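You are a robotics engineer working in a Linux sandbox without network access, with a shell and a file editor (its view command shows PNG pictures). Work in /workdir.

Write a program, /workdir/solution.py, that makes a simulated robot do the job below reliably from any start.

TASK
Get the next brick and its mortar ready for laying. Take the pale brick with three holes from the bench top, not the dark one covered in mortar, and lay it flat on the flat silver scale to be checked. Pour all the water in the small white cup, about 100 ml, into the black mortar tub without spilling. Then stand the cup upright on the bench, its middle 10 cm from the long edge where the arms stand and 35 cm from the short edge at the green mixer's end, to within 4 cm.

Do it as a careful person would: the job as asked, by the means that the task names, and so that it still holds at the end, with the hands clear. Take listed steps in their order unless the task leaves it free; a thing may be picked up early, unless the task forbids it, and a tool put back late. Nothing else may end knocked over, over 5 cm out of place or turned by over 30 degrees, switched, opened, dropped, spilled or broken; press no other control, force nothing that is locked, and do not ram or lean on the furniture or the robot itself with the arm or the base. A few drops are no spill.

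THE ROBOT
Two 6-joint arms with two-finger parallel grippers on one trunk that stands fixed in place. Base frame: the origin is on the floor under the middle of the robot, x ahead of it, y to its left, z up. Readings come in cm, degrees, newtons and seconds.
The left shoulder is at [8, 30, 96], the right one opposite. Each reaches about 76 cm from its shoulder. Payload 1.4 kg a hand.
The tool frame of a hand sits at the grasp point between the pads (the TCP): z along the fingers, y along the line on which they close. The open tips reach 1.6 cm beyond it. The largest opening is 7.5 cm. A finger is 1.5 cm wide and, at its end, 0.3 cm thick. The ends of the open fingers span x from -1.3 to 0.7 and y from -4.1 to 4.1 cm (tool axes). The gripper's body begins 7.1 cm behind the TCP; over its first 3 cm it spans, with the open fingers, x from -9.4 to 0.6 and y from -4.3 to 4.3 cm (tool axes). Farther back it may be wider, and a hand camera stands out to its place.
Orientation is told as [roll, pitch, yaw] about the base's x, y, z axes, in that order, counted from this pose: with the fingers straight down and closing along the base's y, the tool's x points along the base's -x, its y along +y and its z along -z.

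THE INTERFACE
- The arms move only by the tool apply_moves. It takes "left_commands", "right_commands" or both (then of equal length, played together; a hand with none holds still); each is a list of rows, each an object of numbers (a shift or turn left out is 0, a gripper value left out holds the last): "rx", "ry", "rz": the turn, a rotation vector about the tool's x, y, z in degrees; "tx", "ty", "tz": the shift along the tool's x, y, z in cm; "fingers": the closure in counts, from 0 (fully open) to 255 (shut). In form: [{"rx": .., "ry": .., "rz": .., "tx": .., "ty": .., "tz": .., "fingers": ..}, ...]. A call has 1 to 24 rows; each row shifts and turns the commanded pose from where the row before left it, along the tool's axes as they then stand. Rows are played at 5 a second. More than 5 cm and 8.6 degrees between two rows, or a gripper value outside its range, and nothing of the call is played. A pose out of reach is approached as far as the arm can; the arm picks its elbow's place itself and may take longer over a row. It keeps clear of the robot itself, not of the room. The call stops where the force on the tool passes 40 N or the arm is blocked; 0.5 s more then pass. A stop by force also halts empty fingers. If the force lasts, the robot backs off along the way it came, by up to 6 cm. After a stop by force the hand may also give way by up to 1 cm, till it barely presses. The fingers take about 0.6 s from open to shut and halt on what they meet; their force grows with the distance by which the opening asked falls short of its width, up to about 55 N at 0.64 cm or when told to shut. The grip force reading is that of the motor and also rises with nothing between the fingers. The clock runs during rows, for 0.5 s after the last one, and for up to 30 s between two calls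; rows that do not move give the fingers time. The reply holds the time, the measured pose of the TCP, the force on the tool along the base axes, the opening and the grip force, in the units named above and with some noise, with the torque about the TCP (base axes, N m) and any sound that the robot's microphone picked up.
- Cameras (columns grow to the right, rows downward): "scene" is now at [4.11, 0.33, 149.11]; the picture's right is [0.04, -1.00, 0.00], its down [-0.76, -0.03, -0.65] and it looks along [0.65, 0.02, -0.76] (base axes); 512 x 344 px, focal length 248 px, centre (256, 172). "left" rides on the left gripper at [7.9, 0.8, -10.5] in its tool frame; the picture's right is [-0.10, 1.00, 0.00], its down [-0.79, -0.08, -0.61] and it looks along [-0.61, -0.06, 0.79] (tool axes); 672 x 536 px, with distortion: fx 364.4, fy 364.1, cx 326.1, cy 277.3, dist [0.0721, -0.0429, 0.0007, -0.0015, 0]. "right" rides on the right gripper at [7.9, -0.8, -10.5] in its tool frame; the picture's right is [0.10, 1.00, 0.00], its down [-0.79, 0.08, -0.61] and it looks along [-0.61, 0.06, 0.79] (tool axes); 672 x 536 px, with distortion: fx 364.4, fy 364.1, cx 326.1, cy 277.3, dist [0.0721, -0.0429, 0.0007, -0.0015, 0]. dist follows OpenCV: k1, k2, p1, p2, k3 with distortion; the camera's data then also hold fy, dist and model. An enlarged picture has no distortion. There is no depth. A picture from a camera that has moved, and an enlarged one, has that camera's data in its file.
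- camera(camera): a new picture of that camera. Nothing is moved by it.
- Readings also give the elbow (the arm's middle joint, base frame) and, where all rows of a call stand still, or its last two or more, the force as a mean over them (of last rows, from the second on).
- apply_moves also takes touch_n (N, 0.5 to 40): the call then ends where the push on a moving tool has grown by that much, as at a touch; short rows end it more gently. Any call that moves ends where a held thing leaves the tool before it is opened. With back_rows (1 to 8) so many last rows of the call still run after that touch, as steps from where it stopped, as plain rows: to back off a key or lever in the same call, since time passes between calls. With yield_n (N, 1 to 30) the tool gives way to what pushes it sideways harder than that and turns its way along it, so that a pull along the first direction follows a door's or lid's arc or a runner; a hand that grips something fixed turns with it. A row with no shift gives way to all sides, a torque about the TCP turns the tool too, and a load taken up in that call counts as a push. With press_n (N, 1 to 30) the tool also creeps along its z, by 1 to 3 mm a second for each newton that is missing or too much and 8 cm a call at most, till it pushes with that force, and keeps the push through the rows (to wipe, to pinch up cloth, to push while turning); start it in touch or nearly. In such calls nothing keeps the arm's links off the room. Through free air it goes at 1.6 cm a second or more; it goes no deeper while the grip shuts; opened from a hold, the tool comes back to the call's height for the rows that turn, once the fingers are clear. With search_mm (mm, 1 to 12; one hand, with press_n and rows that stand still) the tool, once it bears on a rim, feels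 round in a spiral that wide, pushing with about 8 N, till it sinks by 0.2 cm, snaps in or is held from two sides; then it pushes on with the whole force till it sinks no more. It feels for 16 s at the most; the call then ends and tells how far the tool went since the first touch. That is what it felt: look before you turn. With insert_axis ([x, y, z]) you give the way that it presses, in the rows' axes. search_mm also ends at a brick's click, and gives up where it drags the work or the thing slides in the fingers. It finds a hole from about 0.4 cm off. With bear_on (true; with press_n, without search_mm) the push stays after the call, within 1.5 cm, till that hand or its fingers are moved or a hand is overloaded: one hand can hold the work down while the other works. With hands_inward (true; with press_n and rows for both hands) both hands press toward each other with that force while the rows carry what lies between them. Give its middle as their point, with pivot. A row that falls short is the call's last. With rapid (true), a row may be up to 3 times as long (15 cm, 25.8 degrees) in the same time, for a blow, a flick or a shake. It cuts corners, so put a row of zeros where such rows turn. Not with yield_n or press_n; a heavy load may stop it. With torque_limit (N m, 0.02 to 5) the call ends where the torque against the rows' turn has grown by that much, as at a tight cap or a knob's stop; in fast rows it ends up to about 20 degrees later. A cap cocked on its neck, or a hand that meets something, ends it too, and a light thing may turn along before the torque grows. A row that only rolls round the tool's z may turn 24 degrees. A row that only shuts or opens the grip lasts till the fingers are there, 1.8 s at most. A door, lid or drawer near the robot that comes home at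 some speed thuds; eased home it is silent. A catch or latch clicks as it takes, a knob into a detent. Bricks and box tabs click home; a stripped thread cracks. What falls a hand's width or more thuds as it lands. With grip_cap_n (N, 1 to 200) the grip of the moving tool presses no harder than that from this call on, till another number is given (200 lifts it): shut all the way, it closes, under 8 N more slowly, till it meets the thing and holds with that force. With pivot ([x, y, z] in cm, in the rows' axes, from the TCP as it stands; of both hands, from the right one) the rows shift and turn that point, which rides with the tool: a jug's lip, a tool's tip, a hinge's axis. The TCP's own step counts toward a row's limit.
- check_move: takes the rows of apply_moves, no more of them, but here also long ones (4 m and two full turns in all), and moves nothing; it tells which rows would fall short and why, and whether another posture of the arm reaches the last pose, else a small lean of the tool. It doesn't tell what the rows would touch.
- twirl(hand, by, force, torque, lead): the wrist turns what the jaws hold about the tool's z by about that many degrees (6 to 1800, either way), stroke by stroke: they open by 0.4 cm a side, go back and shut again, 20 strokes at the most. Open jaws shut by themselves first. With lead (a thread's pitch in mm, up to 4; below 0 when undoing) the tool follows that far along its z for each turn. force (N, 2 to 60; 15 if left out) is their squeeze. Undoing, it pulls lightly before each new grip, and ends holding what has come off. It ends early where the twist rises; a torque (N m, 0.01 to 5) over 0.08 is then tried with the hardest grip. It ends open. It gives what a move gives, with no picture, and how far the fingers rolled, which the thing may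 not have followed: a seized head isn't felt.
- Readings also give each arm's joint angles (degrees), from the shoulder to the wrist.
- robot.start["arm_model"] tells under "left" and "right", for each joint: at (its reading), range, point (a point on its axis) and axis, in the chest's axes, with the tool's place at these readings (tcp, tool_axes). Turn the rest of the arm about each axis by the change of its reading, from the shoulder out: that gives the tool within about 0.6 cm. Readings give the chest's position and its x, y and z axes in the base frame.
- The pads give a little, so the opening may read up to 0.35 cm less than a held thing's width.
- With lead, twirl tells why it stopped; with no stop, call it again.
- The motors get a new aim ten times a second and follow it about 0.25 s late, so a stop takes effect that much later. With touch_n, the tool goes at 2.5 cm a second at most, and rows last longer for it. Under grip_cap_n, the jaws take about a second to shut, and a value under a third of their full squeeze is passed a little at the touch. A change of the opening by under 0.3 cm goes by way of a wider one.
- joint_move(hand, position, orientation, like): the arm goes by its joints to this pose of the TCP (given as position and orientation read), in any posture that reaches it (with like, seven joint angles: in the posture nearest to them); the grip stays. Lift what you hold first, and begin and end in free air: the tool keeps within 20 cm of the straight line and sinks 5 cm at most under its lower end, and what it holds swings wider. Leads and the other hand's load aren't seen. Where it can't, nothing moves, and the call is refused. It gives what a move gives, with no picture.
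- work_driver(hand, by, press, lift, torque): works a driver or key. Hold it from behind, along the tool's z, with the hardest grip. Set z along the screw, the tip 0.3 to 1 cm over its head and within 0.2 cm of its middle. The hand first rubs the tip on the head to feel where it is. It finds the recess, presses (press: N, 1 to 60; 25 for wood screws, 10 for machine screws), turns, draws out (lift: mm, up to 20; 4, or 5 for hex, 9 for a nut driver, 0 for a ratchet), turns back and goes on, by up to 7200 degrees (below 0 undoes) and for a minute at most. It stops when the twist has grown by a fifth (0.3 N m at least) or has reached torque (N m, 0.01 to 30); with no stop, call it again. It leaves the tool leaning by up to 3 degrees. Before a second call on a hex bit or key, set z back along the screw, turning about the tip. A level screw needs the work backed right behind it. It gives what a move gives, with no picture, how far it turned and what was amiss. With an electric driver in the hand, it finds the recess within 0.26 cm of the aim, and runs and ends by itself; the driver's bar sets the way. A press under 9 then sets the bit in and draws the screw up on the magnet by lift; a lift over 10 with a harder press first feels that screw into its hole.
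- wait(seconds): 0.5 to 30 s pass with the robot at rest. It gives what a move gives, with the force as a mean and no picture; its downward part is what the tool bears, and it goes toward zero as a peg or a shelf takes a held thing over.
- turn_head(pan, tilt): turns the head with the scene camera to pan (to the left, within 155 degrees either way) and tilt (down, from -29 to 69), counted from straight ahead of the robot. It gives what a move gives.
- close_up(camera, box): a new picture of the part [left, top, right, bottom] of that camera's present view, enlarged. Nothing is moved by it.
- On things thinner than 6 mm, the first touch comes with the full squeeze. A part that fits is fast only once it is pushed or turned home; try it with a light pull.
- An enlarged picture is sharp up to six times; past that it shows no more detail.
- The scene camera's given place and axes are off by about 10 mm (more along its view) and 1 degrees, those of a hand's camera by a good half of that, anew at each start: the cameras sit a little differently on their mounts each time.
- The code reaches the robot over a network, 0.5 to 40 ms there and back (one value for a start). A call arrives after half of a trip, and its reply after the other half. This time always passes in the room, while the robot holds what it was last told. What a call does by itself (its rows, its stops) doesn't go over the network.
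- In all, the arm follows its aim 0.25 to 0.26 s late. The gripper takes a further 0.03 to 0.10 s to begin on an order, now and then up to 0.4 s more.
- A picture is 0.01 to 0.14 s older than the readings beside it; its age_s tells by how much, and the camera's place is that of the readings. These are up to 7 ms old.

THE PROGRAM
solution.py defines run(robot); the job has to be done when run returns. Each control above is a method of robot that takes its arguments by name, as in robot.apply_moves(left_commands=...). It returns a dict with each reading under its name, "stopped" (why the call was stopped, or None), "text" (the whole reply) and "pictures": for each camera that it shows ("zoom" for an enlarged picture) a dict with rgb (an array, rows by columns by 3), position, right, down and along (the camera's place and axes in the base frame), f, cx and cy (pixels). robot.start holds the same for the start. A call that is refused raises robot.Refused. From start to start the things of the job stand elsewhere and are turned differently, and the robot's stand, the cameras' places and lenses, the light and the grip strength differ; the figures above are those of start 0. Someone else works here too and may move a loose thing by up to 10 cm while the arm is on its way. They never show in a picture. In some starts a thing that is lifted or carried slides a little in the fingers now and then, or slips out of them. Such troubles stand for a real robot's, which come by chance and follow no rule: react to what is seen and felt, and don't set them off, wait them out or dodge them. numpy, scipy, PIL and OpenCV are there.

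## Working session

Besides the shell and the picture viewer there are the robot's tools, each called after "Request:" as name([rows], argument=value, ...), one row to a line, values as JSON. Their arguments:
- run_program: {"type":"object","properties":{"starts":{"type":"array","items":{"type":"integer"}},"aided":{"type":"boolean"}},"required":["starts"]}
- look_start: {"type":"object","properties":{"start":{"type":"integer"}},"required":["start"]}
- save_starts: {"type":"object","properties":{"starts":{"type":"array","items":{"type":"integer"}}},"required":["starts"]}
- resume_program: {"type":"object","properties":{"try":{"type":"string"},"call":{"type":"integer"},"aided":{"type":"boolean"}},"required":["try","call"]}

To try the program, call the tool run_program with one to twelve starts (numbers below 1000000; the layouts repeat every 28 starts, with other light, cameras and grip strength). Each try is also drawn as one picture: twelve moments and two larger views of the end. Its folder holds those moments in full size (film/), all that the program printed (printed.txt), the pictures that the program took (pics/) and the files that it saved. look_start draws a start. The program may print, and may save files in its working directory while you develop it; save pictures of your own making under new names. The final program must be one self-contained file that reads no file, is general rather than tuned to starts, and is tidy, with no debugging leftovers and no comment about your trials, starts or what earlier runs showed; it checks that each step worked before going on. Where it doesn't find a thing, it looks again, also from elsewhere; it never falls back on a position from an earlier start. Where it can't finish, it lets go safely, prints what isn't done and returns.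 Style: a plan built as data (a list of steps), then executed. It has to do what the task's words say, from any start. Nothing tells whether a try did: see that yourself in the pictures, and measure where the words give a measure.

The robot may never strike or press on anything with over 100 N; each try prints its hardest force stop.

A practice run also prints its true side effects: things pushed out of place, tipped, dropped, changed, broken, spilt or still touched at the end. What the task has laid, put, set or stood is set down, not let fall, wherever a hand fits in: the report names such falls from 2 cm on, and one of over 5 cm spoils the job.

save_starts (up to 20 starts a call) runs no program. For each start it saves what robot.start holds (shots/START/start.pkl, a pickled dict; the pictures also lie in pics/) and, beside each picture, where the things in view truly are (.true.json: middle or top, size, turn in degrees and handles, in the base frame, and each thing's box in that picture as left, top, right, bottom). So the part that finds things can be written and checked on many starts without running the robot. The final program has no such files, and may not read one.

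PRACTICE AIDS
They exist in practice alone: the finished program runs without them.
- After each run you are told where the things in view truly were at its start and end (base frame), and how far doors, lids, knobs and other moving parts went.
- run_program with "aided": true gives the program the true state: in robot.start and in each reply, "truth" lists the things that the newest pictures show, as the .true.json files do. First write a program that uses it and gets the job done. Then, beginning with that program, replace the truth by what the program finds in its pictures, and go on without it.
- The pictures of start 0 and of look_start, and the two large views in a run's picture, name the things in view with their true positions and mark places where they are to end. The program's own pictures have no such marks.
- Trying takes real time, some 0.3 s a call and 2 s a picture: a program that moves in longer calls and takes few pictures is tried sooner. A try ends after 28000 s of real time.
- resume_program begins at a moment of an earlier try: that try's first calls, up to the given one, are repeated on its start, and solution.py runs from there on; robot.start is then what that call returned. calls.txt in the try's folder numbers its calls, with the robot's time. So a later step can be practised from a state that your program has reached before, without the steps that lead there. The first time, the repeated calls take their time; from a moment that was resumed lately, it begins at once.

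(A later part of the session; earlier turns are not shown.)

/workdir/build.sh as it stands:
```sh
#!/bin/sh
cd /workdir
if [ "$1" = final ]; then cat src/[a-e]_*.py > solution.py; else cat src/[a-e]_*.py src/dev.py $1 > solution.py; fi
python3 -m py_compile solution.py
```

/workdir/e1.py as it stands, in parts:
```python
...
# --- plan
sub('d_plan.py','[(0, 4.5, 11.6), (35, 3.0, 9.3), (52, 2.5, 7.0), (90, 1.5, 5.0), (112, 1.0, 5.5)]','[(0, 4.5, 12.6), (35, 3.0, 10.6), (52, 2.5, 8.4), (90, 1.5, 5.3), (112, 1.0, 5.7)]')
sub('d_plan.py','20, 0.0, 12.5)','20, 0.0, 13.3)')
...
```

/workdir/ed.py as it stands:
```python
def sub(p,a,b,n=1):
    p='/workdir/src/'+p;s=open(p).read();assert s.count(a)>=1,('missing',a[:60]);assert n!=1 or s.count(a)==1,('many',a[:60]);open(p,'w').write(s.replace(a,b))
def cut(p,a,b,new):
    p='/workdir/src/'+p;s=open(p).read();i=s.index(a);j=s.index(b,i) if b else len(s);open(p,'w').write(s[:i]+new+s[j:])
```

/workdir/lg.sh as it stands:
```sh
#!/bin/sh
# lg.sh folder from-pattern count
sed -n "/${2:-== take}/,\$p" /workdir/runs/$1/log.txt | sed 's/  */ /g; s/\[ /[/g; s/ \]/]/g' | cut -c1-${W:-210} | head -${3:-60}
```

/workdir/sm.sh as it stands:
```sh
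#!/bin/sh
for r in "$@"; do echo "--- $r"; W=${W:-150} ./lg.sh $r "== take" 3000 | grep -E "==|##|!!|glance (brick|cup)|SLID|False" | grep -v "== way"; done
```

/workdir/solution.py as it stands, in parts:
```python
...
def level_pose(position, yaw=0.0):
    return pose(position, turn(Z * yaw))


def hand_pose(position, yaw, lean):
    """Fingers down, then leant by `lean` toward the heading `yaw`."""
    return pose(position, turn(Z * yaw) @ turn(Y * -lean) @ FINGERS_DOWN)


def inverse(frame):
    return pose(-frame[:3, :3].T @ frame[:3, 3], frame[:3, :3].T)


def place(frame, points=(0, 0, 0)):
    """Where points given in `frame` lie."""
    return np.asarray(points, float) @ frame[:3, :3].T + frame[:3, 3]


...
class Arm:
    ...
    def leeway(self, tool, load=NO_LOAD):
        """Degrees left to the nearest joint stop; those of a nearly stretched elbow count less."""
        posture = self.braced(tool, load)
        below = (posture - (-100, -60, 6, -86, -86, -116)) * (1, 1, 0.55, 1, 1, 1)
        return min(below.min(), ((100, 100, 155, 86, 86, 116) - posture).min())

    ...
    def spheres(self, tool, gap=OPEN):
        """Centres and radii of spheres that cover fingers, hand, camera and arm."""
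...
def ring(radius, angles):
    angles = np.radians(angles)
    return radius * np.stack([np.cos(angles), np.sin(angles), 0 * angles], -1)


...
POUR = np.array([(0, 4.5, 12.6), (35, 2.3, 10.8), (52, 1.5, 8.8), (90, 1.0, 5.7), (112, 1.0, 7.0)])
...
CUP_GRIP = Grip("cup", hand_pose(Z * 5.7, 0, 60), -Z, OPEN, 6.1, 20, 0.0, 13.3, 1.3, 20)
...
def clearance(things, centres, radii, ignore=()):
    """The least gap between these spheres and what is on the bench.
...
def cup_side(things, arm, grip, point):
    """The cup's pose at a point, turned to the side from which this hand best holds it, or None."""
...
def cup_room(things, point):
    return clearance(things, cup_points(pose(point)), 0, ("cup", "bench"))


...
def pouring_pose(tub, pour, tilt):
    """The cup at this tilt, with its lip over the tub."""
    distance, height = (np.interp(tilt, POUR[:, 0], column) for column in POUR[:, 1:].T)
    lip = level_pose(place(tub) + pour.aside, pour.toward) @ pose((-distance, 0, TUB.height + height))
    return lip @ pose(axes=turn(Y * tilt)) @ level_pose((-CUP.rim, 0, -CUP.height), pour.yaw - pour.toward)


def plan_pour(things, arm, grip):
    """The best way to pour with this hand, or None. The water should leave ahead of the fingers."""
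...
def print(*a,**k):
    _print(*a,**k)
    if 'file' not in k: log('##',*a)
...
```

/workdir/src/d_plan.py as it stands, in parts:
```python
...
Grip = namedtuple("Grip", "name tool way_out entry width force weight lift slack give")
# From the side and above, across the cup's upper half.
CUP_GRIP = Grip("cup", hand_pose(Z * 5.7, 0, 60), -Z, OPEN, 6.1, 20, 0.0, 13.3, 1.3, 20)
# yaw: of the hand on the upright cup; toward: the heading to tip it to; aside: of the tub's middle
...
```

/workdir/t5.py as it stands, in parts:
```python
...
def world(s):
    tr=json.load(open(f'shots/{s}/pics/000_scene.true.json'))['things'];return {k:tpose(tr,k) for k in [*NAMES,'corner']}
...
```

View /tmp/m.png

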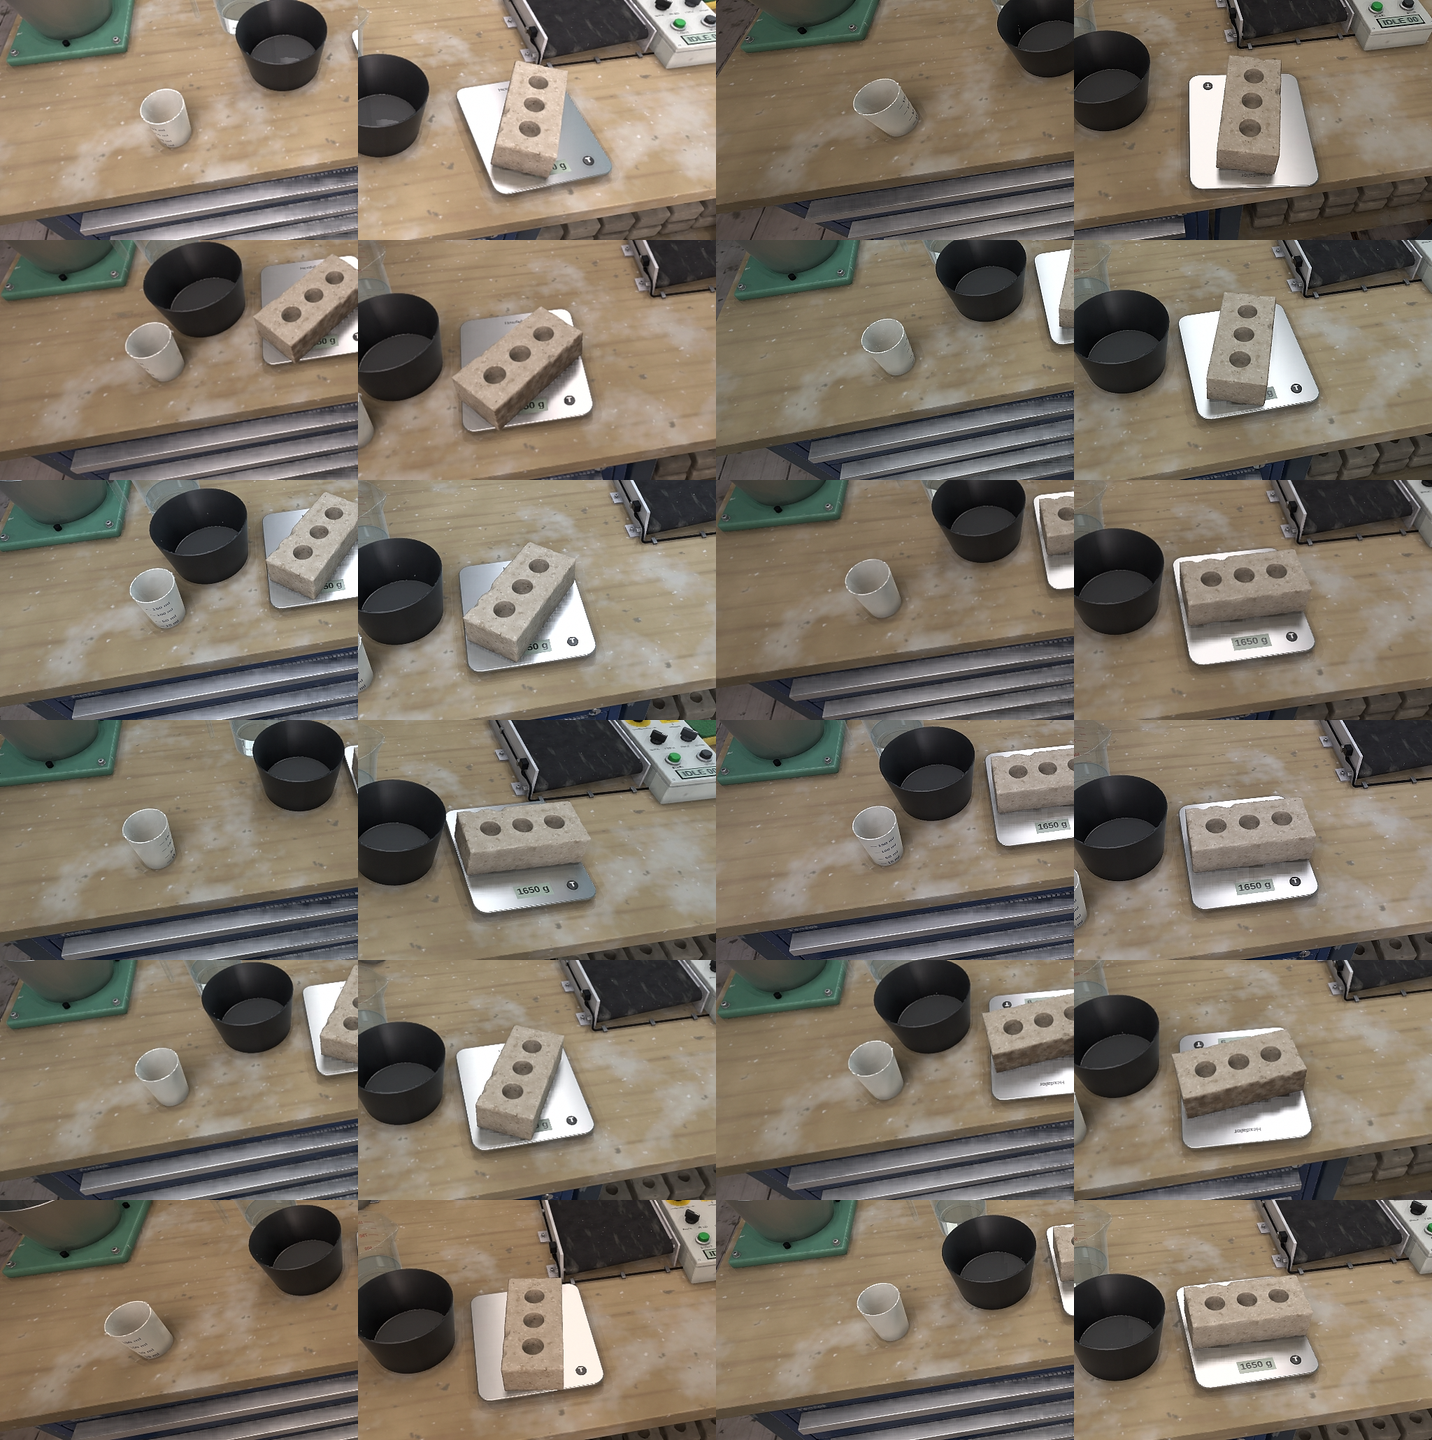

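```bash
cd /workdir && W=170 ./lg.sh 052_start227 "== take cup" 34 | tail -18; echo; grep -h "SLID cup" runs/04[3-5]*/log.txt runs/05[12]*/log.txt runs/03*/log.txt 2>/dev/null | sed 's/\[/ /g; s/\]/ /g' | awk '{printf "%s/%s/%s@%s  ", $3,$5,$7,$15}' | fold -w 200
```

```text
 mv l 113.7 p [40.85 8.4 93.55] dq [0. -0.5 0.5 0.8 0.1 0.2] F [-2.2, 2.8, -0.5] gap 7.51 lee 33 
 find h cup 0.84 [40.76 8.36 88.15] yaw -33.8 up [0.6 0.3]
 track [0.02 0.03 5.4] lean 59.9 roll -0.3 [-0.65 -2.97 0.77 0.27 0.3 -1.05]
 mv l 117.2 p [41.05 8.33 93.53] dq [0.1 -0.2 0.2 0.1 -0.3 0.1] F [-2.6, 1.1, -0.5] gap 6.08 lee 33 
 find h cup 0.85 [40.65 8.54 87.91] yaw -33.8 up [2.3 -0.3]
 held cup [0.25 -0.05 5.63] lean 62.2 roll -0.4 t 117.2 at [40.65 8.54 87.91] 
 mv l 121.6 p [40.57 8.55 105.33] dq [0.1 1. 0.7 1.1 -0.2 0.] F [0.0, 0.4, -4.8] gap 6.18 lee 51 
 find h cup 0.81 [40.98 8.59 97.24] yaw -33.9 up [-0.7 -0.6]
 SLID cup [-0.28 -0.13 8.09] lean 59.2 roll -1.5 t 121.6 at [40.98 8.59 97.24] 
 mv l 125.1 p [40.26 8.7 109.6] dq [-0. 0.4 1.1 0.7 0.3 -0.2] F [-0.9, 1.1, -4.0] gap 6.18 lee 47 
 find h cup 0.85 [40.72 8.67 101.64] yaw -33.7 up [-4.7 1.3]
 SLID cup [0.24 -0.02 7.97] lean 55.1 roll -2.6 t 125.1 at [40.72 8.67 101.64] 
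 mv l 127.5 p [40.7 8.29 109.69] dq [-0.2 -0.2 1.3 0.3 0.2 -0.3] F [-2.3, -0.4, -2.7] gap 6.18 lee 42 
 find h cup 0.90 [40.62 8.37 101.78] yaw -34.1 up [-2.1 1.4]
 held cup [0.47 -0.02 7.9] lean 53.5 roll -2.6 t 127.5 at [40.62 8.37 101.78] 
== way plan_pour the cup has slid too far in the fingers
## pour the cup's water into the mortar tub: the cup has slid too far in the fingers
 find h cup 0.90 [40.62 8.38 101.73] yaw -34.4 up [-1.1 0.4]

0.62/5.48/67.0@99.77  0.8/5.38/74.3@102.5  1.24/5.38/83.3@102.65  1.51/5.48/89.0@104.2  1.2/5.31/83.8@98.01  0.36/5.98/61.8@87.88  0.54/4.77/46.8@101.57  0.72/4.67/44.2@102.76  0.58/4.75/46.1@108.08  
0.46/5.59/56.8@101.67  0.65/5.47/53.3@101.41  0.47/5.58/56.5@101.58  0.01/7.5/54.9@97.96  0.37/5.9/60.3@87.98  0.37/5.71/61.3@87.89  0.31/5.85/60.1@87.96  0.09/6./59.0@99.38  0.46/5.76/52.7@101.46  0.
49/5.86/60.9@87.97  0.32/5.69/61.2@87.98  0.31/5.94/61.7@87.99  0.17/5.78/65.2@101.28  0.26/5.75/60.6@101.37  0.35/5.75/60.5@88.  0.36/5.86/60.2@88.04  0.48/5.83/59.2@87.97  0.1/5.3/59.7@87.99  0.31/5
.68/60.9@87.91  -0.14/4.84/56.8@103.15  -0.47/4.79/53.9@103.53  0.51/5.7/59.4@88.01  0.7/5.58/54.7@102.19  0.48/5.69/59.6@101.51  0.28/5.59/60.0@87.9  0.36/5.86/61.0@87.96  0.37/5.81/60.7@87.9  0.23/5
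.47/61.5@87.94  0.31/5.7/59.8@87.97  -0.28/8.09/59.2@97.24  0.24/7.97/55.1@101.64  0.48/5.55/56.1@101.88  0.42/5.8/60.4@87.95  0.41/6.06/61.0@87.95  0.36/5.74/60.8@87.94  0.29/5.6/53.9@103.95  0.58/5.
46/49.1@100.65  0.27/5.6/54.3@101.4  0.15/5.6/57.0@101.41  0.29/5.57/53.8@101.4  0.34/5.94/60.4@87.95  0.34/5.71/60.2@87.94  0.43/5.93/60.6@87.9  0.64/5.69/55.9@100.84  0.42/5.95/60.9@87.98  0.29/5.87
/53.6@103.51  0.5/5.9/60.9@87.99  0.24/5.51/61.4@87.9  0.39/5.71/60.2@88.  0.63/5.65/56.6@103.02  0.54/5.51/50.6@102.34  0.85/5.04/49.3@102.02  0.74/4.66/49.2@101.86  0.36/5.84/60.3@87.93  0.79/5.72/5
2.7@101.88  0.56/5.82/56.8@101.37  0.43/5.74/56.5@101.21  0.27/5.94/61.9@87.96  0.42/5.91/57.9@103.34  0.19/5.37/59.7@87.99  0.41/5.77/60.7@87.88  0.33/5.7/60.3@87.9  0.43/5.72/60.2@87.94  0.11/5.4/60
.5@87.96  
```

```bash
cd /workdir && head -24 t5.py | cut -c1-200; cat > t25.py <<'E'
from t5 import *
import solution as S
from multiprocessing import Pool
def one(c):
    n,k=c;th=world(n);rng=np.random.default_rng(n*100+k)
    if k:
        for _ in range(100):
            p=place(th['cup'])+ring(rng.uniform(4,10),rng.uniform(0,360))
            if cup_room(th,p)>.3 and place(inverse(th['corner']),p)[0]>3: break
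        th['cup']=level_pose(p)
    out=[]
    for h in (5.7,5.1):
        g=CUP_GRIP._replace(tool=hand_pose(Z*h,0,60))
        rooms=[]
        for a in arms:
            f=cup_side(th,a,g,place(th['cup']))
            if f is not None: rooms.append(clearance(th,*a.spheres(f@g.tool),('cup',)))
        r=max(rooms,default=-1)
        lee=-1
        if not k:
            for a in arms:
                w=plan_pour(th,a,g)
                if w: lee=max(lee,min(a.leeway(pouring_pose(th['tub'],w,t)@g.tool) for t in POUR[:,0]))
        out+=[r,lee]
    return out
if __name__=='__main__':
    r=np.array(Pool().map(one,[(n,0) for n in range(28)]))
    np.set_printoptions(precision=1,suppress=True,linewidth=220);print(r.T)
    r=np.array(Pool().map(one,[(n,k) for n in range(28) for k in range(1,11)]))
    for i in (0,2): print('none',(r[:,i]<0).mean(),'<1.2',(r[:,i]<1.2).mean(),'<2',(r[:,i]<2).mean())
E
python3 t25.py
```

```text
from off import *
rb=types.SimpleNamespace(start=pickle.load(open('shots/0/start.pkl','rb')));arms=[Arm(rb,s) for s in('left','right')]
import json
def world(s):
    tr=json.load(open(f'shots/{s}/pics/000_scene.true.json'))['things'];return {k:tpose(tr,k) for k in [*NAMES,'corner']}
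if __name__=='__main__':
  for s in range(14):
    th=world(s);t0=time.time();p=plan_brick(th,arms,brick_places(th));out=f'{s}: '
    if p: a,g,sp=p;r=inverse(th['scale'])@sp;out+=f'{a.side[0]} w{g.width:.1f} lean {180-tilt_of(g.tool):.0f} at {place(r)[:2].round()} {heading(r[:,0]):.0f}';out+=' droop %.1f %.1f lee %.0f %.0f'%(*[
    out+=' %.1fs'%(time.time()-t0)
    for a in arms:
        pp=plan_pour(th,a,CUP_GRIP)
        out+=f" | {a.side[0]} cup {int(cup_side(th,a,CUP_GRIP,place(th['cup'])) is not None)} goal {int(plan_stand(th,a,CUP_GRIP) is not None)} pour "+('-' if pp is None else f'yaw {pp.yaw:.0f} d {pp.
    h=plan_handover(th,arms[1],CUP_GRIP,arms[0])
    print(out,None if h is None else place(h)[:2],'%.1fs'%(time.time()-t0))multiprocessing.pool.RemoteTraceback: 
"""
Traceback (most recent call last):
  File "/workdir/t25.py", line 5, in one
    n,k=c;th=world(n);rng=np.random.default_rng(n*100+k)
             ~~~~~^^^
  File "/workdir/t5.py", line 5, in world
    tr=json.load(open(f'shots/{s}/pics/000_scene.true.json'))['things'];return {k:tpose(tr,k) for k in [*NAMES,'corner']}
                 ~~~~^^^^^^^^^^^^^^^^^^^^^^^^^^^^^^^^^^^^^^^
FileNotFoundError: [Errno 2] No such file or directory: 'shots/14/pics/000_scene.true.json'
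"""

The above exception was the direct cause of the following exception:

Traceback (most recent call last):
  File "/workdir/t25.py", line 27, in <module>
    r=np.array(Pool().map(one,[(n,0) for n in range(28)]))
               ~~~~~~~~~~^^^^^^^^^^^^^^^^^^^^^^^^^^^^^^^^
FileNotFoundError: [Errno 2] No such file or directory: 'shots/14/pics/000_scene.true.json'
```

```bash
cd /workdir && sed -i 's/range(28)/range(14)/g; s/range(1,11)/range(1,21)/' t25.py && python3 t25.py
```

```text
[[ 4.6  3.5  4.6  4.6  4.1  2.3  4.3  3.3  2.3  4.6  2.9  4.6  4.6  3.7]
 [14.2 14.9 15.2 13.9 13.3 18.4 16.1 14.1 10.5 13.9 15.5 14.2 14.1 13.8]
 [ 4.   3.1  4.   4.   3.7  2.9  4.   3.3  2.6  4.   2.4  4.   4.   3.4]
 [15.7 16.3 16.6 13.4 13.3 18.8 17.4 15.2 12.4 13.5 14.1 15.8 13.6 12.8]]
none 0.0 <1.2 0.0 <2 0.05714285714285714
none 0.0 <1.2 0.02142857142857143 <2 0.09285714285714286
```

```bash
cd /workdir && ./build.sh final && cp solution.py final_v3.py && rm -rf src_v5 && cp -r src src_v5 && python3 - <<'E'
from ed import *
sub('d_plan.py','hand_pose(Z * 5.7, 0, 60)','hand_pose(Z * 5.1, 0, 60)')
sub('d_plan.py',"# From the side and above, across the cup's upper half.","# From the side and above, just over the cup's middle.")
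E
./build.sh
```

```text
(no output)
```

Request:
run_program(starts=[232,233,234,235,236,237,238,239,240,241,242,243])

```text
start 232: the program ran to its end; ended at 194 s after 135 calls; force stops 0; side effects: none; picture: runs/053_start232/film.png
truly, at the start (base frame, cm): chipped brick middle [47.2, -46.7, 90.8], turned -106.0 degrees; kitchen scale middle [56.0, -18.9, 88.9], turned -90.0 degrees; dosing cup middle [46.6, 0.2, 92.3], turned -74.0 degrees; mortar tub middle [60.0, 1.1, 92.8], turned -90.0 degrees; bench front strip top [50.5, -23.0, 88.0], turned -90.0 degrees; gauging trowel middle [48.0, -75.5, 90.8], turned -90.0 degrees; top tool chest drawer middle [55.2, 16.5, 64.6], slid to 0.0 (shut 0.0, open 37.5)
truly, at the end (base frame, cm): chipped brick middle [55.6, -19.2, 92.6], turned -91.0 degrees; kitchen scale middle [56.0, -18.9, 88.9], turned -90.0 degrees; dosing cup middle [47.9, 24.9, 92.3], turned -54.0 degrees; mortar tub middle [60.0, 1.1, 92.8], turned -90.0 degrees; bench front strip top [50.5, -23.0, 88.0], turned -90.0 degrees; gauging trowel middle [48.0, -75.5, 90.8], turned -90.0 degrees; kitchen scale tare button middle [47.3, -25.4, 89.9], slid to -0.0 (shut 0.0, open 0.2)
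truly, parts that move: top tool chest drawer slides from 0 (shut) to 375 (open) mm: 0 at the start, 0 to 0 on the way, 0 at the end; kitchen scale tare button slides from 0 (shut) to 2 (open) mm: -0 at the start, -0 to -0 on the way, -0 at the end; belt start button slides from 0 (shut) to 4 (open) mm: -0 at the start, -0 to -0 on the way, -0 at the end; belt direction switch turns from -35 (shut) to 35 (open) degrees: -35 at the start, -35 to -35 on the way, -35 at the end; belt speed switch turns from -35 (shut) to 35 (open) degrees: -35 at the start, -35 to -35 on the way, -35 at the end; emergency stop slides from 0 (shut) to 7 (open) mm: 0 at the start, 0 to 0 on the way, 0 at the end; feed power switch turns from 0 (shut) to 90 (open) degrees: 90 at the start, 90 to 90 on the way, 90 at the end; belt stop button slides from 0 (shut) to 4 (open) mm: -0 at the start, -0 to -0 on the way, -0 at the end
All done.

start 233: the program ran to its end; ended at 196 s after 135 calls; force stops 0; side effects: none; picture: runs/053_start233/film.png
truly, at the start (base frame, cm): chipped brick middle [58.0, -41.6, 90.8], turned 52.0 degrees; kitchen scale middle [50.3, -15.1, 88.9], turned 76.0 degrees; dosing cup middle [43.2, 11.3, 92.3], turned -159.0 degrees; mortar tub middle [60.0, 7.0, 92.8], turned -90.0 degrees; bench front strip top [50.5, -18.0, 88.0], turned -90.0 degrees; gauging trowel middle [48.0, -70.5, 90.8], turned -90.0 degrees; top tool chest drawer middle [55.2, 21.5, 64.6], slid to 0.0 (shut 0.0, open 37.5); belt stop button middle [70.4, -57.2, 94.3], slid to -0.0 (shut 0.0, open 0.4); belt start button middle [70.4, -50.6, 94.3], slid to -0.0 (shut 0.0, open 0.4); wire brush middle [66.5, -76.0, 90.0], turned -90.0 degrees
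truly, at the end (base frame, cm): chipped brick middle [49.7, -15.0, 92.6], turned 76.0 degrees; kitchen scale middle [50.3, -15.1, 88.9], turned 76.0 degrees; dosing cup middle [47.8, 29.7, 92.3], turned -134.0 degrees; mortar tub middle [60.0, 7.0, 92.8], turned -90.0 degrees; gauging trowel middle [48.0, -70.5, 90.8], turned -90.0 degrees
truly, parts that move: top tool chest drawer slides from 0 (shut) to 375 (open) mm: 0 at the start, 0 to 0 on the way, 0 at the end; belt stop button slides from 0 (shut) to 4 (open) mm: -0 at the start, -0 to -0 on the way, -0 at the end; belt start button slides from 0 (shut) to 4 (open) mm: -0 at the start, -0 to -0 on the way, -0 at the end; belt direction switch turns from -35 (shut) to 35 (open) degrees: -35 at the start, -35 to -35 on the way, -35 at the end; belt speed switch turns from -35 (shut) to 35 (open) degrees: -35 at the start, -35 to -35 on the way, -35 at the end; emergency stop slides from 0 (shut) to 7 (open) mm: 0 at the start, 0 to 0 on the way, 0 at the end; feed power switch turns from 0 (shut) to 90 (open) degrees: 90 at the start, 90 to 90 on the way, 90 at the end; kitchen scale tare button slides from 0 (shut) to 2 (open) mm: -0 at the start, -0 to -0 on the way, -0 at the end
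All done.

start 234: the program ran to its end; ended at 217 s after 150 calls; force stops 0; side effects: none; picture: runs/053_start234/film.png
truly, at the start (base frame, cm): chipped brick middle [46.0, -33.4, 90.8], turned -160.0 degrees; kitchen scale middle [54.3, -12.0, 88.9], turned -90.0 degrees; dosing cup middle [40.6, 5.8, 92.3], turned -160.0 degrees; mortar tub middle [58.3, 8.0, 92.8], turned -90.0 degrees; bench front strip top [45.5, -28.0, 88.0], turned -90.0 degrees; gauging trowel middle [43.0, -80.5, 90.8], turned -90.0 degrees; kitchen scale tare button middle [45.6, -18.5, 89.9], slid to -0.0 (shut 0.0, open 0.2); top tool chest drawer middle [50.2, 11.5, 64.6], slid to 0.0 (shut 0.0, open 37.5); belt start button middle [65.4, -60.6, 94.3], slid to -0.0 (shut 0.0, open 0.4); measuring jug middle [71.3, 16.0, 95.2], turned 90.0 degrees; belt stop button middle [65.4, -67.2, 94.3], slid to -0.0 (shut 0.0, open 0.4)
truly, at the end (base frame, cm): chipped brick middle [52.9, -12.2, 92.6], turned -91.0 degrees; kitchen scale middle [54.3, -12.0, 88.9], turned -90.0 degrees; dosing cup middle [42.6, 19.4, 92.3], turned -121.0 degrees; mortar tub middle [58.3, 8.0, 92.8], turned -90.0 degrees; bench front strip top [45.5, -28.0, 88.0], turned -90.0 degrees; gauging trowel middle [43.0, -80.5, 90.8], turned -90.0 degrees; belt start button middle [65.4, -60.6, 94.3], slid to -0.0 (shut 0.0, open 0.4); belt stop button middle [65.4, -67.2, 94.3], slid to -0.0 (shut 0.0, open 0.4)
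truly, parts that move: kitchen scale tare button slides from 0 (shut) to 2 (open) mm: -0 at the start, -0 to -0 on the way, -0 at the end; top tool chest drawer slides from 0 (shut) to 375 (open) mm: 0 at the start, 0 to 0 on the way, 0 at the end; belt start button slides from 0 (shut) to 4 (open) mm: -0 at the start, -0 to -0 on the way, -0 at the end; belt stop button slides from 0 (shut) to 4 (open) mm: -0 at the start, -0 to -0 on the way, -0 at the end; mixer switch turns from -60 (shut) to 60 (open) degrees: -60 at the start, -60 to -60 on the way, -60 at the end; belt direction switch turns from -35 (shut) to 35 (open) degrees: -35 at the start, -35 to -35 on the way, -35 at the end; belt speed switch turns from -35 (shut) to 35 (open) degrees: -35 at the start, -35 to -35 on the way, -35 at the end; emergency stop slides from 0 (shut) to 7 (open) mm: 0 at the start, 0 to 0 on the way, 0 at the end
lay the pale brick flat on the scale: the brick is no longer where it was seen
All done.

start 235: the program ran to its end; ended at 197 s after 137 calls; force stops 0; side effects: none; picture: runs/053_start235/film.png
truly, at the start (base frame, cm): chipped brick middle [48.0, -31.4, 90.8], turned 23.0 degrees; kitchen scale middle [56.0, -10.3, 88.9], turned -90.0 degrees; dosing cup middle [43.8, 9.9, 92.3], turned 47.0 degrees; mortar tub middle [60.0, 9.7, 92.8], turned -90.0 degrees; bench front strip top [50.5, -8.0, 88.0], turned -90.0 degrees; gauging trowel middle [48.0, -60.5, 90.8], turned -90.0 degrees
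truly, at the end (base frame, cm): chipped brick middle [55.5, -8.9, 92.6], turned 0.0 degrees; kitchen scale middle [56.0, -10.3, 88.9], turned -90.0 degrees; dosing cup middle [47.8, 39.4, 92.3], turned 91.0 degrees; mortar tub middle [60.0, 9.7, 92.8], turned -90.0 degrees; gauging trowel middle [48.0, -60.5, 90.8], turned -90.0 degrees
truly, parts that move: kitchen scale tare button slides from 0 (shut) to 2 (open) mm: -0 at the start, -0 to -0 on the way, -0 at the end; belt start button slides from 0 (shut) to 4 (open) mm: -0 at the start, -0 to -0 on the way, -0 at the end; belt direction switch turns from -35 (shut) to 35 (open) degrees: -35 at the start, -35 to -35 on the way, -35 at the end; belt speed switch turns from -35 (shut) to 35 (open) degrees: -35 at the start, -35 to -35 on the way, -35 at the end; emergency stop slides from 0 (shut) to 7 (open) mm: 0 at the start, 0 to 0 on the way, 0 at the end; feed power switch turns from 0 (shut) to 90 (open) degrees: 90 at the start, 90 to 90 on the way, 90 at the end; belt stop button slides from 0 (shut) to 4 (open) mm: -0 at the start, -0 to -0 on the way, -0 at the end; top tool chest drawer slides from 0 (shut) to 375 (open) mm: 0 at the start, 0 to 0 on the way, 0 at the end
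All done.

start 236: the program ran to its end; ended at 196 s after 134 calls; force stops 0; side effects: none; picture: runs/053_start236/film.png
truly, at the start (base frame, cm): chipped brick middle [52.1, -33.2, 90.8], turned -91.0 degrees; kitchen scale middle [56.0, -11.7, 88.9], turned -90.0 degrees; dosing cup middle [43.6, 20.5, 92.3], turned 97.0 degrees; mortar tub middle [60.0, 8.3, 92.8], turned -90.0 degrees; bench front strip top [50.5, -23.0, 88.0], turned -90.0 degrees; top tool chest drawer middle [55.2, 16.5, 64.6], slid to 0.0 (shut 0.0, open 37.5)
truly, at the end (base frame, cm): chipped brick middle [55.3, -11.9, 92.6], turned -90.0 degrees; kitchen scale middle [56.0, -11.7, 88.9], turned -90.0 degrees; dosing cup middle [47.8, 24.5, 92.3], turned 124.0 degrees; mortar tub middle [60.0, 8.3, 92.8], turned -90.0 degrees; bench front strip top [50.5, -23.0, 88.0], turned -90.0 degrees; gauging trowel middle [48.0, -75.5, 90.8], turned -90.0 degrees
truly, parts that move: top tool chest drawer slides from 0 (shut) to 375 (open) mm: 0 at the start, 0 to 0 on the way, 0 at the end; kitchen scale tare button slides from 0 (shut) to 2 (open) mm: -0 at the start, -0 to -0 on the way, -0 at the end; belt direction switch turns from -35 (shut) to 35 (open) degrees: -35 at the start, -35 to -35 on the way, -35 at the end; belt speed switch turns from -35 (shut) to 35 (open) degrees: -35 at the start, -35 to -35 on the way, -35 at the end; emergency stop slides from 0 (shut) to 7 (open) mm: 0 at the start, 0 to 0 on the way, 0 at the end; feed power switch turns from 0 (shut) to 90 (open) degrees: 90 at the start, 90 to 90 on the way, 90 at the end; belt start button slides from 0 (shut) to 4 (open) mm: -0 at the start, -0 to -0 on the way, -0 at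 the end; belt stop button slides from 0 (shut) to 4 (open) mm: -0 at the start, -0 to -0 on the way, -0 at the end
All done.

start 237: the program ran to its end; ended at 202 s after 138 calls; force stops 0; side effects: none; picture: runs/053_start237/film.png
truly, at the start (base frame, cm): chipped brick middle [51.6, -47.1, 90.8], turned 3.0 degrees; kitchen scale middle [56.0, -23.5, 88.9], turned -90.0 degrees; dosing cup middle [44.5, -3.9, 92.3], turned 52.0 degrees; mortar tub middle [60.0, -3.5, 92.8], turned -90.0 degrees; bench front strip top [50.5, -33.0, 88.0], turned -90.0 degrees; gauging trowel middle [48.0, -85.5, 90.8], turned -90.0 degrees; top tool chest drawer middle [55.2, 6.5, 64.6], slid to 0.0 (shut 0.0, open 37.5)
truly, at the end (base frame, cm): chipped brick middle [55.9, -23.3, 92.6], turned -10.0 degrees; kitchen scale middle [56.0, -23.5, 88.9], turned -90.0 degrees; dosing cup middle [47.8, 14.3, 92.3], turned 80.0 degrees; mortar tub middle [60.0, -3.5, 92.8], turned -90.0 degrees; bench front strip top [50.5, -33.0, 88.0], turned -90.0 degrees; gauging trowel middle [48.0, -85.5, 90.8], turned -90.0 degrees; kitchen scale tare button middle [47.3, -30.0, 89.9], slid to -0.0 (shut 0.0, open 0.2)
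truly, parts that move: top tool chest drawer slides from 0 (shut) to 375 (open) mm: 0 at the start, 0 to 0 on the way, 0 at the end; mixer switch turns from -60 (shut) to 60 (open) degrees: -60 at the start, -60 to -60 on the way, -60 at the end; kitchen scale tare button slides from 0 (shut) to 2 (open) mm: -0 at the start, -0 to -0 on the way, -0 at the end; belt direction switch turns from -35 (shut) to 35 (open) degrees: -35 at the start, -35 to -35 on the way, -35 at the end; belt speed switch turns from -35 (shut) to 35 (open) degrees: -35 at the start, -35 to -35 on the way, -35 at the end; emergency stop slides from 0 (shut) to 7 (open) mm: 0 at the start, 0 to 0 on the way, 0 at the end; feed power switch turns from 0 (shut) to 90 (open) degrees: 90 at the start, 90 to 90 on the way, 90 at the end; belt start button slides from 0 (shut) to 4 (open) mm: -0 at the start, -0 to -0 on the way, -0 at the end
All done.

start 238: the program ran to its end; ended at 200 s after 138 calls; force stops 0; side effects: none; picture: runs/053_start238/film.png
truly, at the start (base frame, cm): chipped brick middle [45.5, -40.2, 90.8], turned -148.0 degrees; kitchen scale middle [51.0, -18.6, 88.9], turned -90.0 degrees; dosing cup middle [39.8, 3.8, 92.3], turned -165.0 degrees; mortar tub middle [55.0, 1.4, 92.8], turned -90.0 degrees; bench front strip top [45.5, -28.0, 88.0], turned -90.0 degrees; gauging trowel middle [43.0, -80.5, 90.8], turned -90.0 degrees; top tool chest drawer middle [50.2, 11.5, 64.6], slid to 0.0 (shut 0.0, open 37.5); belt start button middle [65.4, -60.6, 94.3], slid to -0.0 (shut 0.0, open 0.4); belt stop button middle [65.4, -67.2, 94.3], slid to -0.0 (shut 0.0, open 0.4); belt direction switch middle [71.7, -60.6, 94.4], turned to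 -35.0 degrees (shut -35.0, open 35.0); measuring jug middle [68.0, 9.5, 95.2], turned 90.0 degrees; belt speed switch middle [71.7, -67.2, 94.4], turned to -35.0 degrees (shut -35.0, open 35.0)
truly, at the end (base frame, cm): chipped brick middle [50.2, -18.2, 92.6], turned -90.0 degrees; kitchen scale middle [51.0, -18.6, 88.9], turned -90.0 degrees; dosing cup middle [43.1, 19.2, 92.3], turned -123.0 degrees; mortar tub middle [55.0, 1.4, 92.8], turned -90.0 degrees; bench front strip top [45.5, -28.0, 88.0], turned -90.0 degrees; gauging trowel middle [43.0, -80.5, 90.8], turned -90.0 degrees; kitchen scale tare button middle [42.3, -25.1, 89.9], slid to -0.0 (shut 0.0, open 0.2)
truly, parts that move: top tool chest drawer slides from 0 (shut) to 375 (open) mm: 0 at the start, 0 to 0 on the way, 0 at the end; belt start button slides from 0 (shut) to 4 (open) mm: -0 at the start, -0 to -0 on the way, -0 at the end; belt stop button slides from 0 (shut) to 4 (open) mm: -0 at the start, -0 to -0 on the way, -0 at the end; belt direction switch turns from -35 (shut) to 35 (open) degrees: -35 at the start, -35 to -35 on the way, -35 at the end; belt speed switch turns from -35 (shut) to 35 (open) degrees: -35 at the start, -35 to -35 on the way, -35 at the end; mixer switch turns from -60 (shut) to 60 (open) degrees: -60 at the start, -60 to -60 on the way, -60 at the end; kitchen scale tare button slides from 0 (shut) to 2 (open) mm: -0 at the start, -0 to -0 on the way, -0 at the end; emergency stop slides from 0 (shut) to 7 (open) mm: 0 at the start, 0 to 0 on the way, 0 at the end
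All done.

start 239: the program ran to its end; ended at 205 s after 140 calls; force stops 0; side effects: none; picture: runs/053_start239/film.png
truly, at the start (base frame, cm): chipped brick middle [44.5, -52.8, 90.8], turned -115.0 degrees; kitchen scale middle [56.0, -29.6, 88.9], turned -90.0 degrees; dosing cup middle [42.5, 1.0, 92.3], turned 75.0 degrees; mortar tub middle [60.0, -9.6, 92.8], turned -90.0 degrees; bench front strip top [50.5, -28.0, 88.0], turned -90.0 degrees; gauging trowel middle [48.0, -80.5, 90.8], turned -90.0 degrees; kitchen scale tare button middle [47.3, -36.1, 89.9], slid to -0.0 (shut 0.0, open 0.2); top tool chest drawer middle [55.2, 11.5, 64.6], slid to 0.0 (shut 0.0, open 37.5)
truly, at the end (base frame, cm): chipped brick middle [56.0, -29.4, 92.6], turned -90.0 degrees; kitchen scale middle [56.0, -29.6, 88.9], turned -90.0 degrees; dosing cup middle [46.0, 17.5, 92.3], turned 74.0 degrees; mortar tub middle [60.0, -9.6, 92.8], turned -90.0 degrees; bench front strip top [50.5, -28.0, 88.0], turned -90.0 degrees; gauging trowel middle [48.0, -80.5, 90.8], turned -90.0 degrees; kitchen scale tare button middle [47.3, -36.1, 89.9], slid to -0.0 (shut 0.0, open 0.2)
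truly, parts that move: kitchen scale tare button slides from 0 (shut) to 2 (open) mm: -0 at the start, -0 to -0 on the way, -0 at the end; top tool chest drawer slides from 0 (shut) to 375 (open) mm: 0 at the start, 0 to 0 on the way, 0 at the end; mixer switch turns from -60 (shut) to 60 (open) degrees: -60 at the start, -60 to -60 on the way, -60 at the end; belt start button slides from 0 (shut) to 4 (open) mm: -0 at the start, -0 to -0 on the way, -0 at the end; belt stop button slides from 0 (shut) to 4 (open) mm: -0 at the start, -0 to -0 on the way, -0 at the end; belt direction switch turns from -35 (shut) to 35 (open) degrees: -35 at the start, -35 to -35 on the way, -35 at the end; belt speed switch turns from -35 (shut) to 35 (open) degrees: -35 at the start, -35 to -35 on the way, -35 at the end; emergency stop slides from 0 (shut) to 7 (open) mm: 0 at the start, 0 to 0 on the way, 0 at the end
All done.

start 240: the program ran to its end; ended at 196 s after 131 calls; force stops 0; side effects: none; picture: runs/053_start240/film.png
truly, at the start (base frame, cm): chipped brick middle [55.2, -26.7, 90.8], turned 92.0 degrees; kitchen scale middle [55.0, -2.4, 88.9], turned -92.0 degrees; dosing cup middle [46.7, 17.1, 92.3], turned -74.0 degrees; mortar tub middle [60.0, 17.5, 92.8], turned -90.0 degrees; bench front strip top [50.5, -8.0, 88.0], turned -90.0 degrees; kitchen scale tare button middle [46.1, -8.5, 89.9], slid to -0.0 (shut 0.0, open 0.2); gauging trowel middle [48.0, -60.5, 90.8], turned -90.0 degrees; top tool chest drawer middle [55.2, 31.5, 64.6], slid to 0.0 (shut 0.0, open 37.5); belt start button middle [70.4, -40.6, 94.3], slid to -0.0 (shut 0.0, open 0.4); measuring jug middle [73.0, 25.6, 95.2], turned 90.0 degrees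; belt stop button middle [70.4, -47.2, 94.3], slid to -0.0 (shut 0.0, open 0.4); second tool chest drawer middle [55.2, 31.5, 51.0], slid to 0.0 (shut 0.0, open 37.5)
truly, at the end (base frame, cm): chipped brick middle [53.1, -3.1, 92.6], turned 98.0 degrees; kitchen scale middle [55.0, -2.4, 88.9], turned -92.0 degrees; dosing cup middle [47.9, 40.2, 92.3], turned -44.0 degrees; mortar tub middle [60.0, 17.5, 92.8], turned -90.0 degrees; bench front strip top [50.5, -8.0, 88.0], turned -90.0 degrees; gauging trowel middle [48.0, -60.5, 90.8], turned -90.0 degrees
truly, parts that move: kitchen scale tare button slides from 0 (shut) to 2 (open) mm: -0 at the start, -0 to -0 on the way, -0 at the end; top tool chest drawer slides from 0 (shut) to 375 (open) mm: 0 at the start, 0 to 0 on the way, 0 at the end; belt start button slides from 0 (shut) to 4 (open) mm: -0 at the start, -0 to -0 on the way, -0 at the end; belt stop button slides from 0 (shut) to 4 (open) mm: -0 at the start, -0 to -0 on the way, -0 at the end; second tool chest drawer slides from 0 (shut) to 375 (open) mm: 0 at the start, 0 to 0 on the way, 0 at the end; belt direction switch turns from -35 (shut) to 35 (open) degrees: -35 at the start, -35 to -35 on the way, -35 at the end; belt speed switch turns from -35 (shut) to 35 (open) degrees: -35 at the start, -35 to -35 on the way, -35 at the end; emergency stop slides from 0 (shut) to 7 (open) mm: 0 at the start, 0 to 0 on the way, 0 at the end
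All done.

start 241: the program ran to its end; ended at 194 s after 133 calls; force stops 0; side effects: none; picture: runs/053_start241/film.png
truly, at the start (base frame, cm): chipped brick middle [56.0, -33.4, 90.8], turned -2.0 degrees; kitchen scale middle [53.8, -12.9, 88.9], turned -67.0 degrees; dosing cup middle [43.0, 10.0, 92.3], turned 90.0 degrees; mortar tub middle [60.0, 11.1, 92.8], turned -90.0 degrees; bench front strip top [50.5, -28.0, 88.0], turned -90.0 degrees; kitchen scale tare button middle [48.3, -22.2, 89.9], slid to -0.0 (shut 0.0, open 0.2); top tool chest drawer middle [55.2, 11.5, 64.6], slid to 0.0 (shut 0.0, open 37.5); measuring jug middle [73.0, 19.1, 95.2], turned 90.0 degrees
truly, at the end (base frame, cm): chipped brick middle [54.3, -13.5, 92.6], turned 3.0 degrees; kitchen scale middle [53.8, -12.9, 88.9], turned -67.0 degrees; dosing cup middle [47.8, 19.5, 92.3], turned 111.0 degrees; mortar tub middle [60.0, 11.1, 92.8], turned -90.0 degrees; bench front strip top [50.5, -28.0, 88.0], turned -90.0 degrees; gauging trowel middle [48.0, -80.5, 90.8], turned -90.0 degrees
truly, parts that move: kitchen scale tare button slides from 0 (shut) to 2 (open) mm: -0 at the start, -0 to -0 on the way, -0 at the end; top tool chest drawer slides from 0 (shut) to 375 (open) mm: 0 at the start, 0 to 0 on the way, 0 at the end; mixer switch turns from -60 (shut) to 60 (open) degrees: -60 at the start, -60 to -60 on the way, -60 at the end; belt start button slides from 0 (shut) to 4 (open) mm: -0 at the start, -0 to -0 on the way, -0 at the end; belt direction switch turns from -35 (shut) to 35 (open) degrees: -35 at the start, -35 to -35 on the way, -35 at the end; belt stop button slides from 0 (shut) to 4 (open) mm: -0 at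 the start, -0 to -0 on the way, -0 at the end; belt speed switch turns from -35 (shut) to 35 (open) degrees: -35 at the start, -35 to -35 on the way, -35 at the end; emergency stop slides from 0 (shut) to 7 (open) mm: 0 at the start, 0 to 0 on the way, 0 at the end
All done.

start 242: the program ran to its end; ended at 198 s after 134 calls; force stops 0; side effects: none; picture: runs/053_start242/film.png
truly, at the start (base frame, cm): chipped brick middle [55.2, -38.2, 90.8], turned -61.0 degrees; kitchen scale middle [56.0, -15.0, 88.9], turned -90.0 degrees; dosing cup middle [45.7, 9.6, 92.3], turned -81.0 degrees; mortar tub middle [60.0, 5.0, 92.8], turned -90.0 degrees; bench front strip top [50.5, -28.0, 88.0], turned -90.0 degrees; top tool chest drawer middle [55.2, 11.5, 64.6], slid to 0.0 (shut 0.0, open 37.5); belt stop button middle [70.4, -67.2, 94.3], slid to -0.0 (shut 0.0, open 0.4)
truly, at the end (base frame, cm): chipped brick middle [56.3, -15.7, 92.6], turned -50.0 degrees; kitchen scale middle [56.0, -15.0, 88.9], turned -90.0 degrees; dosing cup middle [48.0, 19.6, 92.3], turned -67.0 degrees; mortar tub middle [58.4, 7.5, 92.8], turned -90.0 degrees; bench front strip top [50.5, -28.0, 88.0], turned -90.0 degrees; gauging trowel middle [48.0, -80.5, 90.8], turned -90.0 degrees
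truly, parts that move: top tool chest drawer slides from 0 (shut) to 375 (open) mm: 0 at the start, 0 to 0 on the way, 0 at the end; belt stop button slides from 0 (shut) to 4 (open) mm: -0 at the start, -0 to -0 on the way, -0 at the end; kitchen scale tare button slides from 0 (shut) to 2 (open) mm: -0 at the start, -0 to -0 on the way, -0 at the end; belt direction switch turns from -35 (shut) to 35 (open) degrees: -35 at the start, -35 to -35 on the way, -35 at the end; belt speed switch turns from -35 (shut) to 35 (open) degrees: -35 at the start, -35 to -35 on the way, -35 at the end; emergency stop slides from 0 (shut) to 7 (open) mm: 0 at the start, 0 to 0 on the way, 0 at the end; feed power switch turns from 0 (shut) to 90 (open) degrees: 90 at the start, 90 to 90 on the way, 90 at the end; second tool chest drawer slides from 0 (shut) to 375 (open) mm: 0 at the start, 0 to 0 on the way, 0 at the end
All done.

start 243: the program ran to its end; ended at 218 s after 145 calls; force stops 0; side effects: none; picture: runs/053_start243/film.png
truly, at the start (base frame, cm): chipped brick middle [49.3, -34.0, 90.8], turned 91.0 degrees; kitchen scale middle [52.6, -8.1, 88.9], turned 173.0 degrees; dosing cup middle [42.9, 18.4, 92.3], turned 29.0 degrees; mortar tub middle [60.0, 14.1, 92.8], turned -90.0 degrees; bench front strip top [50.5, -18.0, 88.0], turned -90.0 degrees; top tool chest drawer middle [55.2, 21.5, 64.6], slid to 0.0 (shut 0.0, open 37.5); gauging trowel middle [48.0, -70.5, 90.8], turned -90.0 degrees; measuring jug middle [73.0, 22.2, 95.2], turned 90.0 degrees
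truly, at the end (base frame, cm): chipped brick middle [52.5, -9.0, 92.6], turned 73.0 degrees; kitchen scale middle [52.6, -8.1, 88.9], turned 173.0 degrees; dosing cup middle [47.3, 29.5, 92.3], turned 73.0 degrees; mortar tub middle [60.0, 14.1, 92.8], turned -90.0 degrees; gauging trowel middle [48.0, -70.5, 90.8], turned -90.0 degrees
truly, parts that move: top tool chest drawer slides from 0 (shut) to 375 (open) mm: 0 at the start, 0 to 0 on the way, 0 at the end; belt start button slides from 0 (shut) to 4 (open) mm: -0 at the start, -0 to -0 on the way, -0 at the end; belt stop button slides from 0 (shut) to 4 (open) mm: -0 at the start, -0 to -0 on the way, -0 at the end; belt direction switch turns from -35 (shut) to 35 (open) degrees: -35 at the start, -35 to -35 on the way, -35 at the end; belt speed switch turns from -35 (shut) to 35 (open) degrees: -35 at the start, -35 to -35 on the way, -35 at the end; kitchen scale tare button slides from 0 (shut) to 2 (open) mm: -0 at the start, -0 to -0 on the way, -0 at the end; emergency stop slides from 0 (shut) to 7 (open) mm: 0 at the start, 0 to 0 on the way, 0 at the end; feed power switch turns from 0 (shut) to 90 (open) degrees: 90 at the start, 90 to 90 on the way, 90 at the end
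lay the pale brick flat on the scale: the brick is no longer before the hand
All done.
```

```bash
cd /workdir; W=150 ./lg.sh 053_start239 "== take cup" 300 | grep -E "==|##|!!|glance|SLID"; echo; W=150 ./lg.sh 053_start242 "== take" 300 | grep -E "==|##|!!|glance|SLID"; ./sm.sh 053_start243 | head -5;  ./sm.sh 053_start234 | head -5
```

```text
== take cup right w6.1 [0. 0. 5.1] lean 60.0 roll 0.0 [42.54 1.09 88.] yaw 40.4 up [0. 0.]
 glance tub False [59.94 -9.45 88.] yaw 0.0 up [0. 0.]
== way plan_pour Pour(yaw=np.float64(0.8614183704917657), toward=np.float64(-54.13858162950824), aside=array([-0.93, -0.36, -0.]))
 glance tub True [59.96 -9.46 88.] yaw 0.0 up [0. 0.]
 glance tub True [59.98 -9.46 88.] yaw 0.0 up [0. 0.]
== way plan_stand [46.17 17.58 88.] yaw 39.8 up [0. 0.]
== put [46.17 17.58 88.] yaw 39.8 up [0. 0.]
== release True [46.04 17.77 88.43] yaw 40.2 up [-0.5 -0.7]
 glance cup True [46.02 17.66 88.] yaw 40.1 up [0. 0.]
 glance brick True [56.11 -29.27 89.7] yaw 90.6 up [0. 0.]
 glance scale True [55.95 -29.47 88.] yaw -0.0 up [0. 0.]
## All done.

== take brick right w2.1 [2.65 0.17 5.1] lean 30.0 roll 0.0 [55.23 -38.18 88.] yaw 118.9 up [0. 0.]
 glance tub True [60. 4.97 88.] yaw 0.0 up [0. 0.]
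 glance scale True [56.05 -15.03 88.] yaw 0.0 up [0. 0.]
 SLID brick [2.62 -0.01 5.53] lean 28.8 roll 0.0 t 65.4 at [55.66 -32.26 91.94] [68]
 glance scale True [56.03 -15.03 88.] yaw 0.1 up [0. 0.]
== put [56.05 -15.03 89.7] yaw 130.0 up [0. 0.]
== release True [56.25 -14.99 90.59] yaw 130.0 up [0.4 0.2]
 glance brick True [56.41 -15.77 89.7] yaw 129.8 up [0. 0.]
 glance scale True [56.04 -15.03 88.] yaw 0.1 up [0. 0.]
 glance cup True [45.83 9.56 88.] yaw 0.0 up [0. 0.]
 glance tub True [60. 4.97 88.] yaw 0.0 up [0. 0.]
== take cup left w6.1 [0. 0. 5.1] lean 60.0 roll 0.0 [45.83 9.56 88.] yaw -27.2 up [0. 0.]
 SLID cup [0.08 -0.05 4.81] lean 60.5 roll -0.6 t 117.7 at [46.01 9.61 87.96] 
 SLID cup [-0.39 -0.05 5.69] lean 51.0 roll -0.0 t 122.0 at [46.79 9.29 98.77] 
 glance tub True [58.39 7.51 88.] yaw 0.0 up [0. 0.]
== way plan_pour Pour(yaw=np.float64(-13.240710178800427), toward=np.float64(51.75928982119957), aside=array([-0.92, 0.39, 0.]))
 glance tub True [58.38 7.49 88.] yaw 0.0 up [0. 0.]
 glance tub True [58.4 7.49 88.] yaw 0.0 up [0. 0.]
== way plan_stand [47.58 19.78 88.] yaw -13.8 up [0. 0.]
== put [47.58 19.78 88.] yaw -13.8 up [0. 0.]
== release True [48.08 19.73 87.9] yaw -14.3 up [-1.9 -0.5]
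 glance cup True [48.12 19.55 88.] yaw -14.2 up [0. 0.]
 glance brick True [56.4 -15.77 89.7] yaw 129.8 up [0. 0.]
 glance scale True [56.04 -15.04 88.] yaw 0.0 up [0. 0.]
## All done.
--- 053_start243
== take brick right w2.1 [-2.65 0.14 5.1] lean 32.0 roll 0.0 [49.32 -34.04 88.] yaw 90.7 up [0. 0.]
## lay the pale brick flat on the scale: the brick is no longer before the hand
== release False [48.74 -34.04 91.85] yaw 90.5 up [-0.6 -0.4]
 glance brick True [54.45 -38.4 88.] yaw 88.6 up [0. 0.]
--- 053_start234
== take brick right w2.9 [-0.17 -3.06 5.1] lean 30.0 roll 0.0 [45.92 -33.24 88.] yaw 19.6 up [0. 0.]
## lay the pale brick flat on the scale: the brick is no longer where it was seen
== release False [44.22 -33.85 95.43] yaw 18.9 up [0.2 0.1]
 glance brick True [46.25 -41.27 88.] yaw 25.6 up [0. 0.]
```

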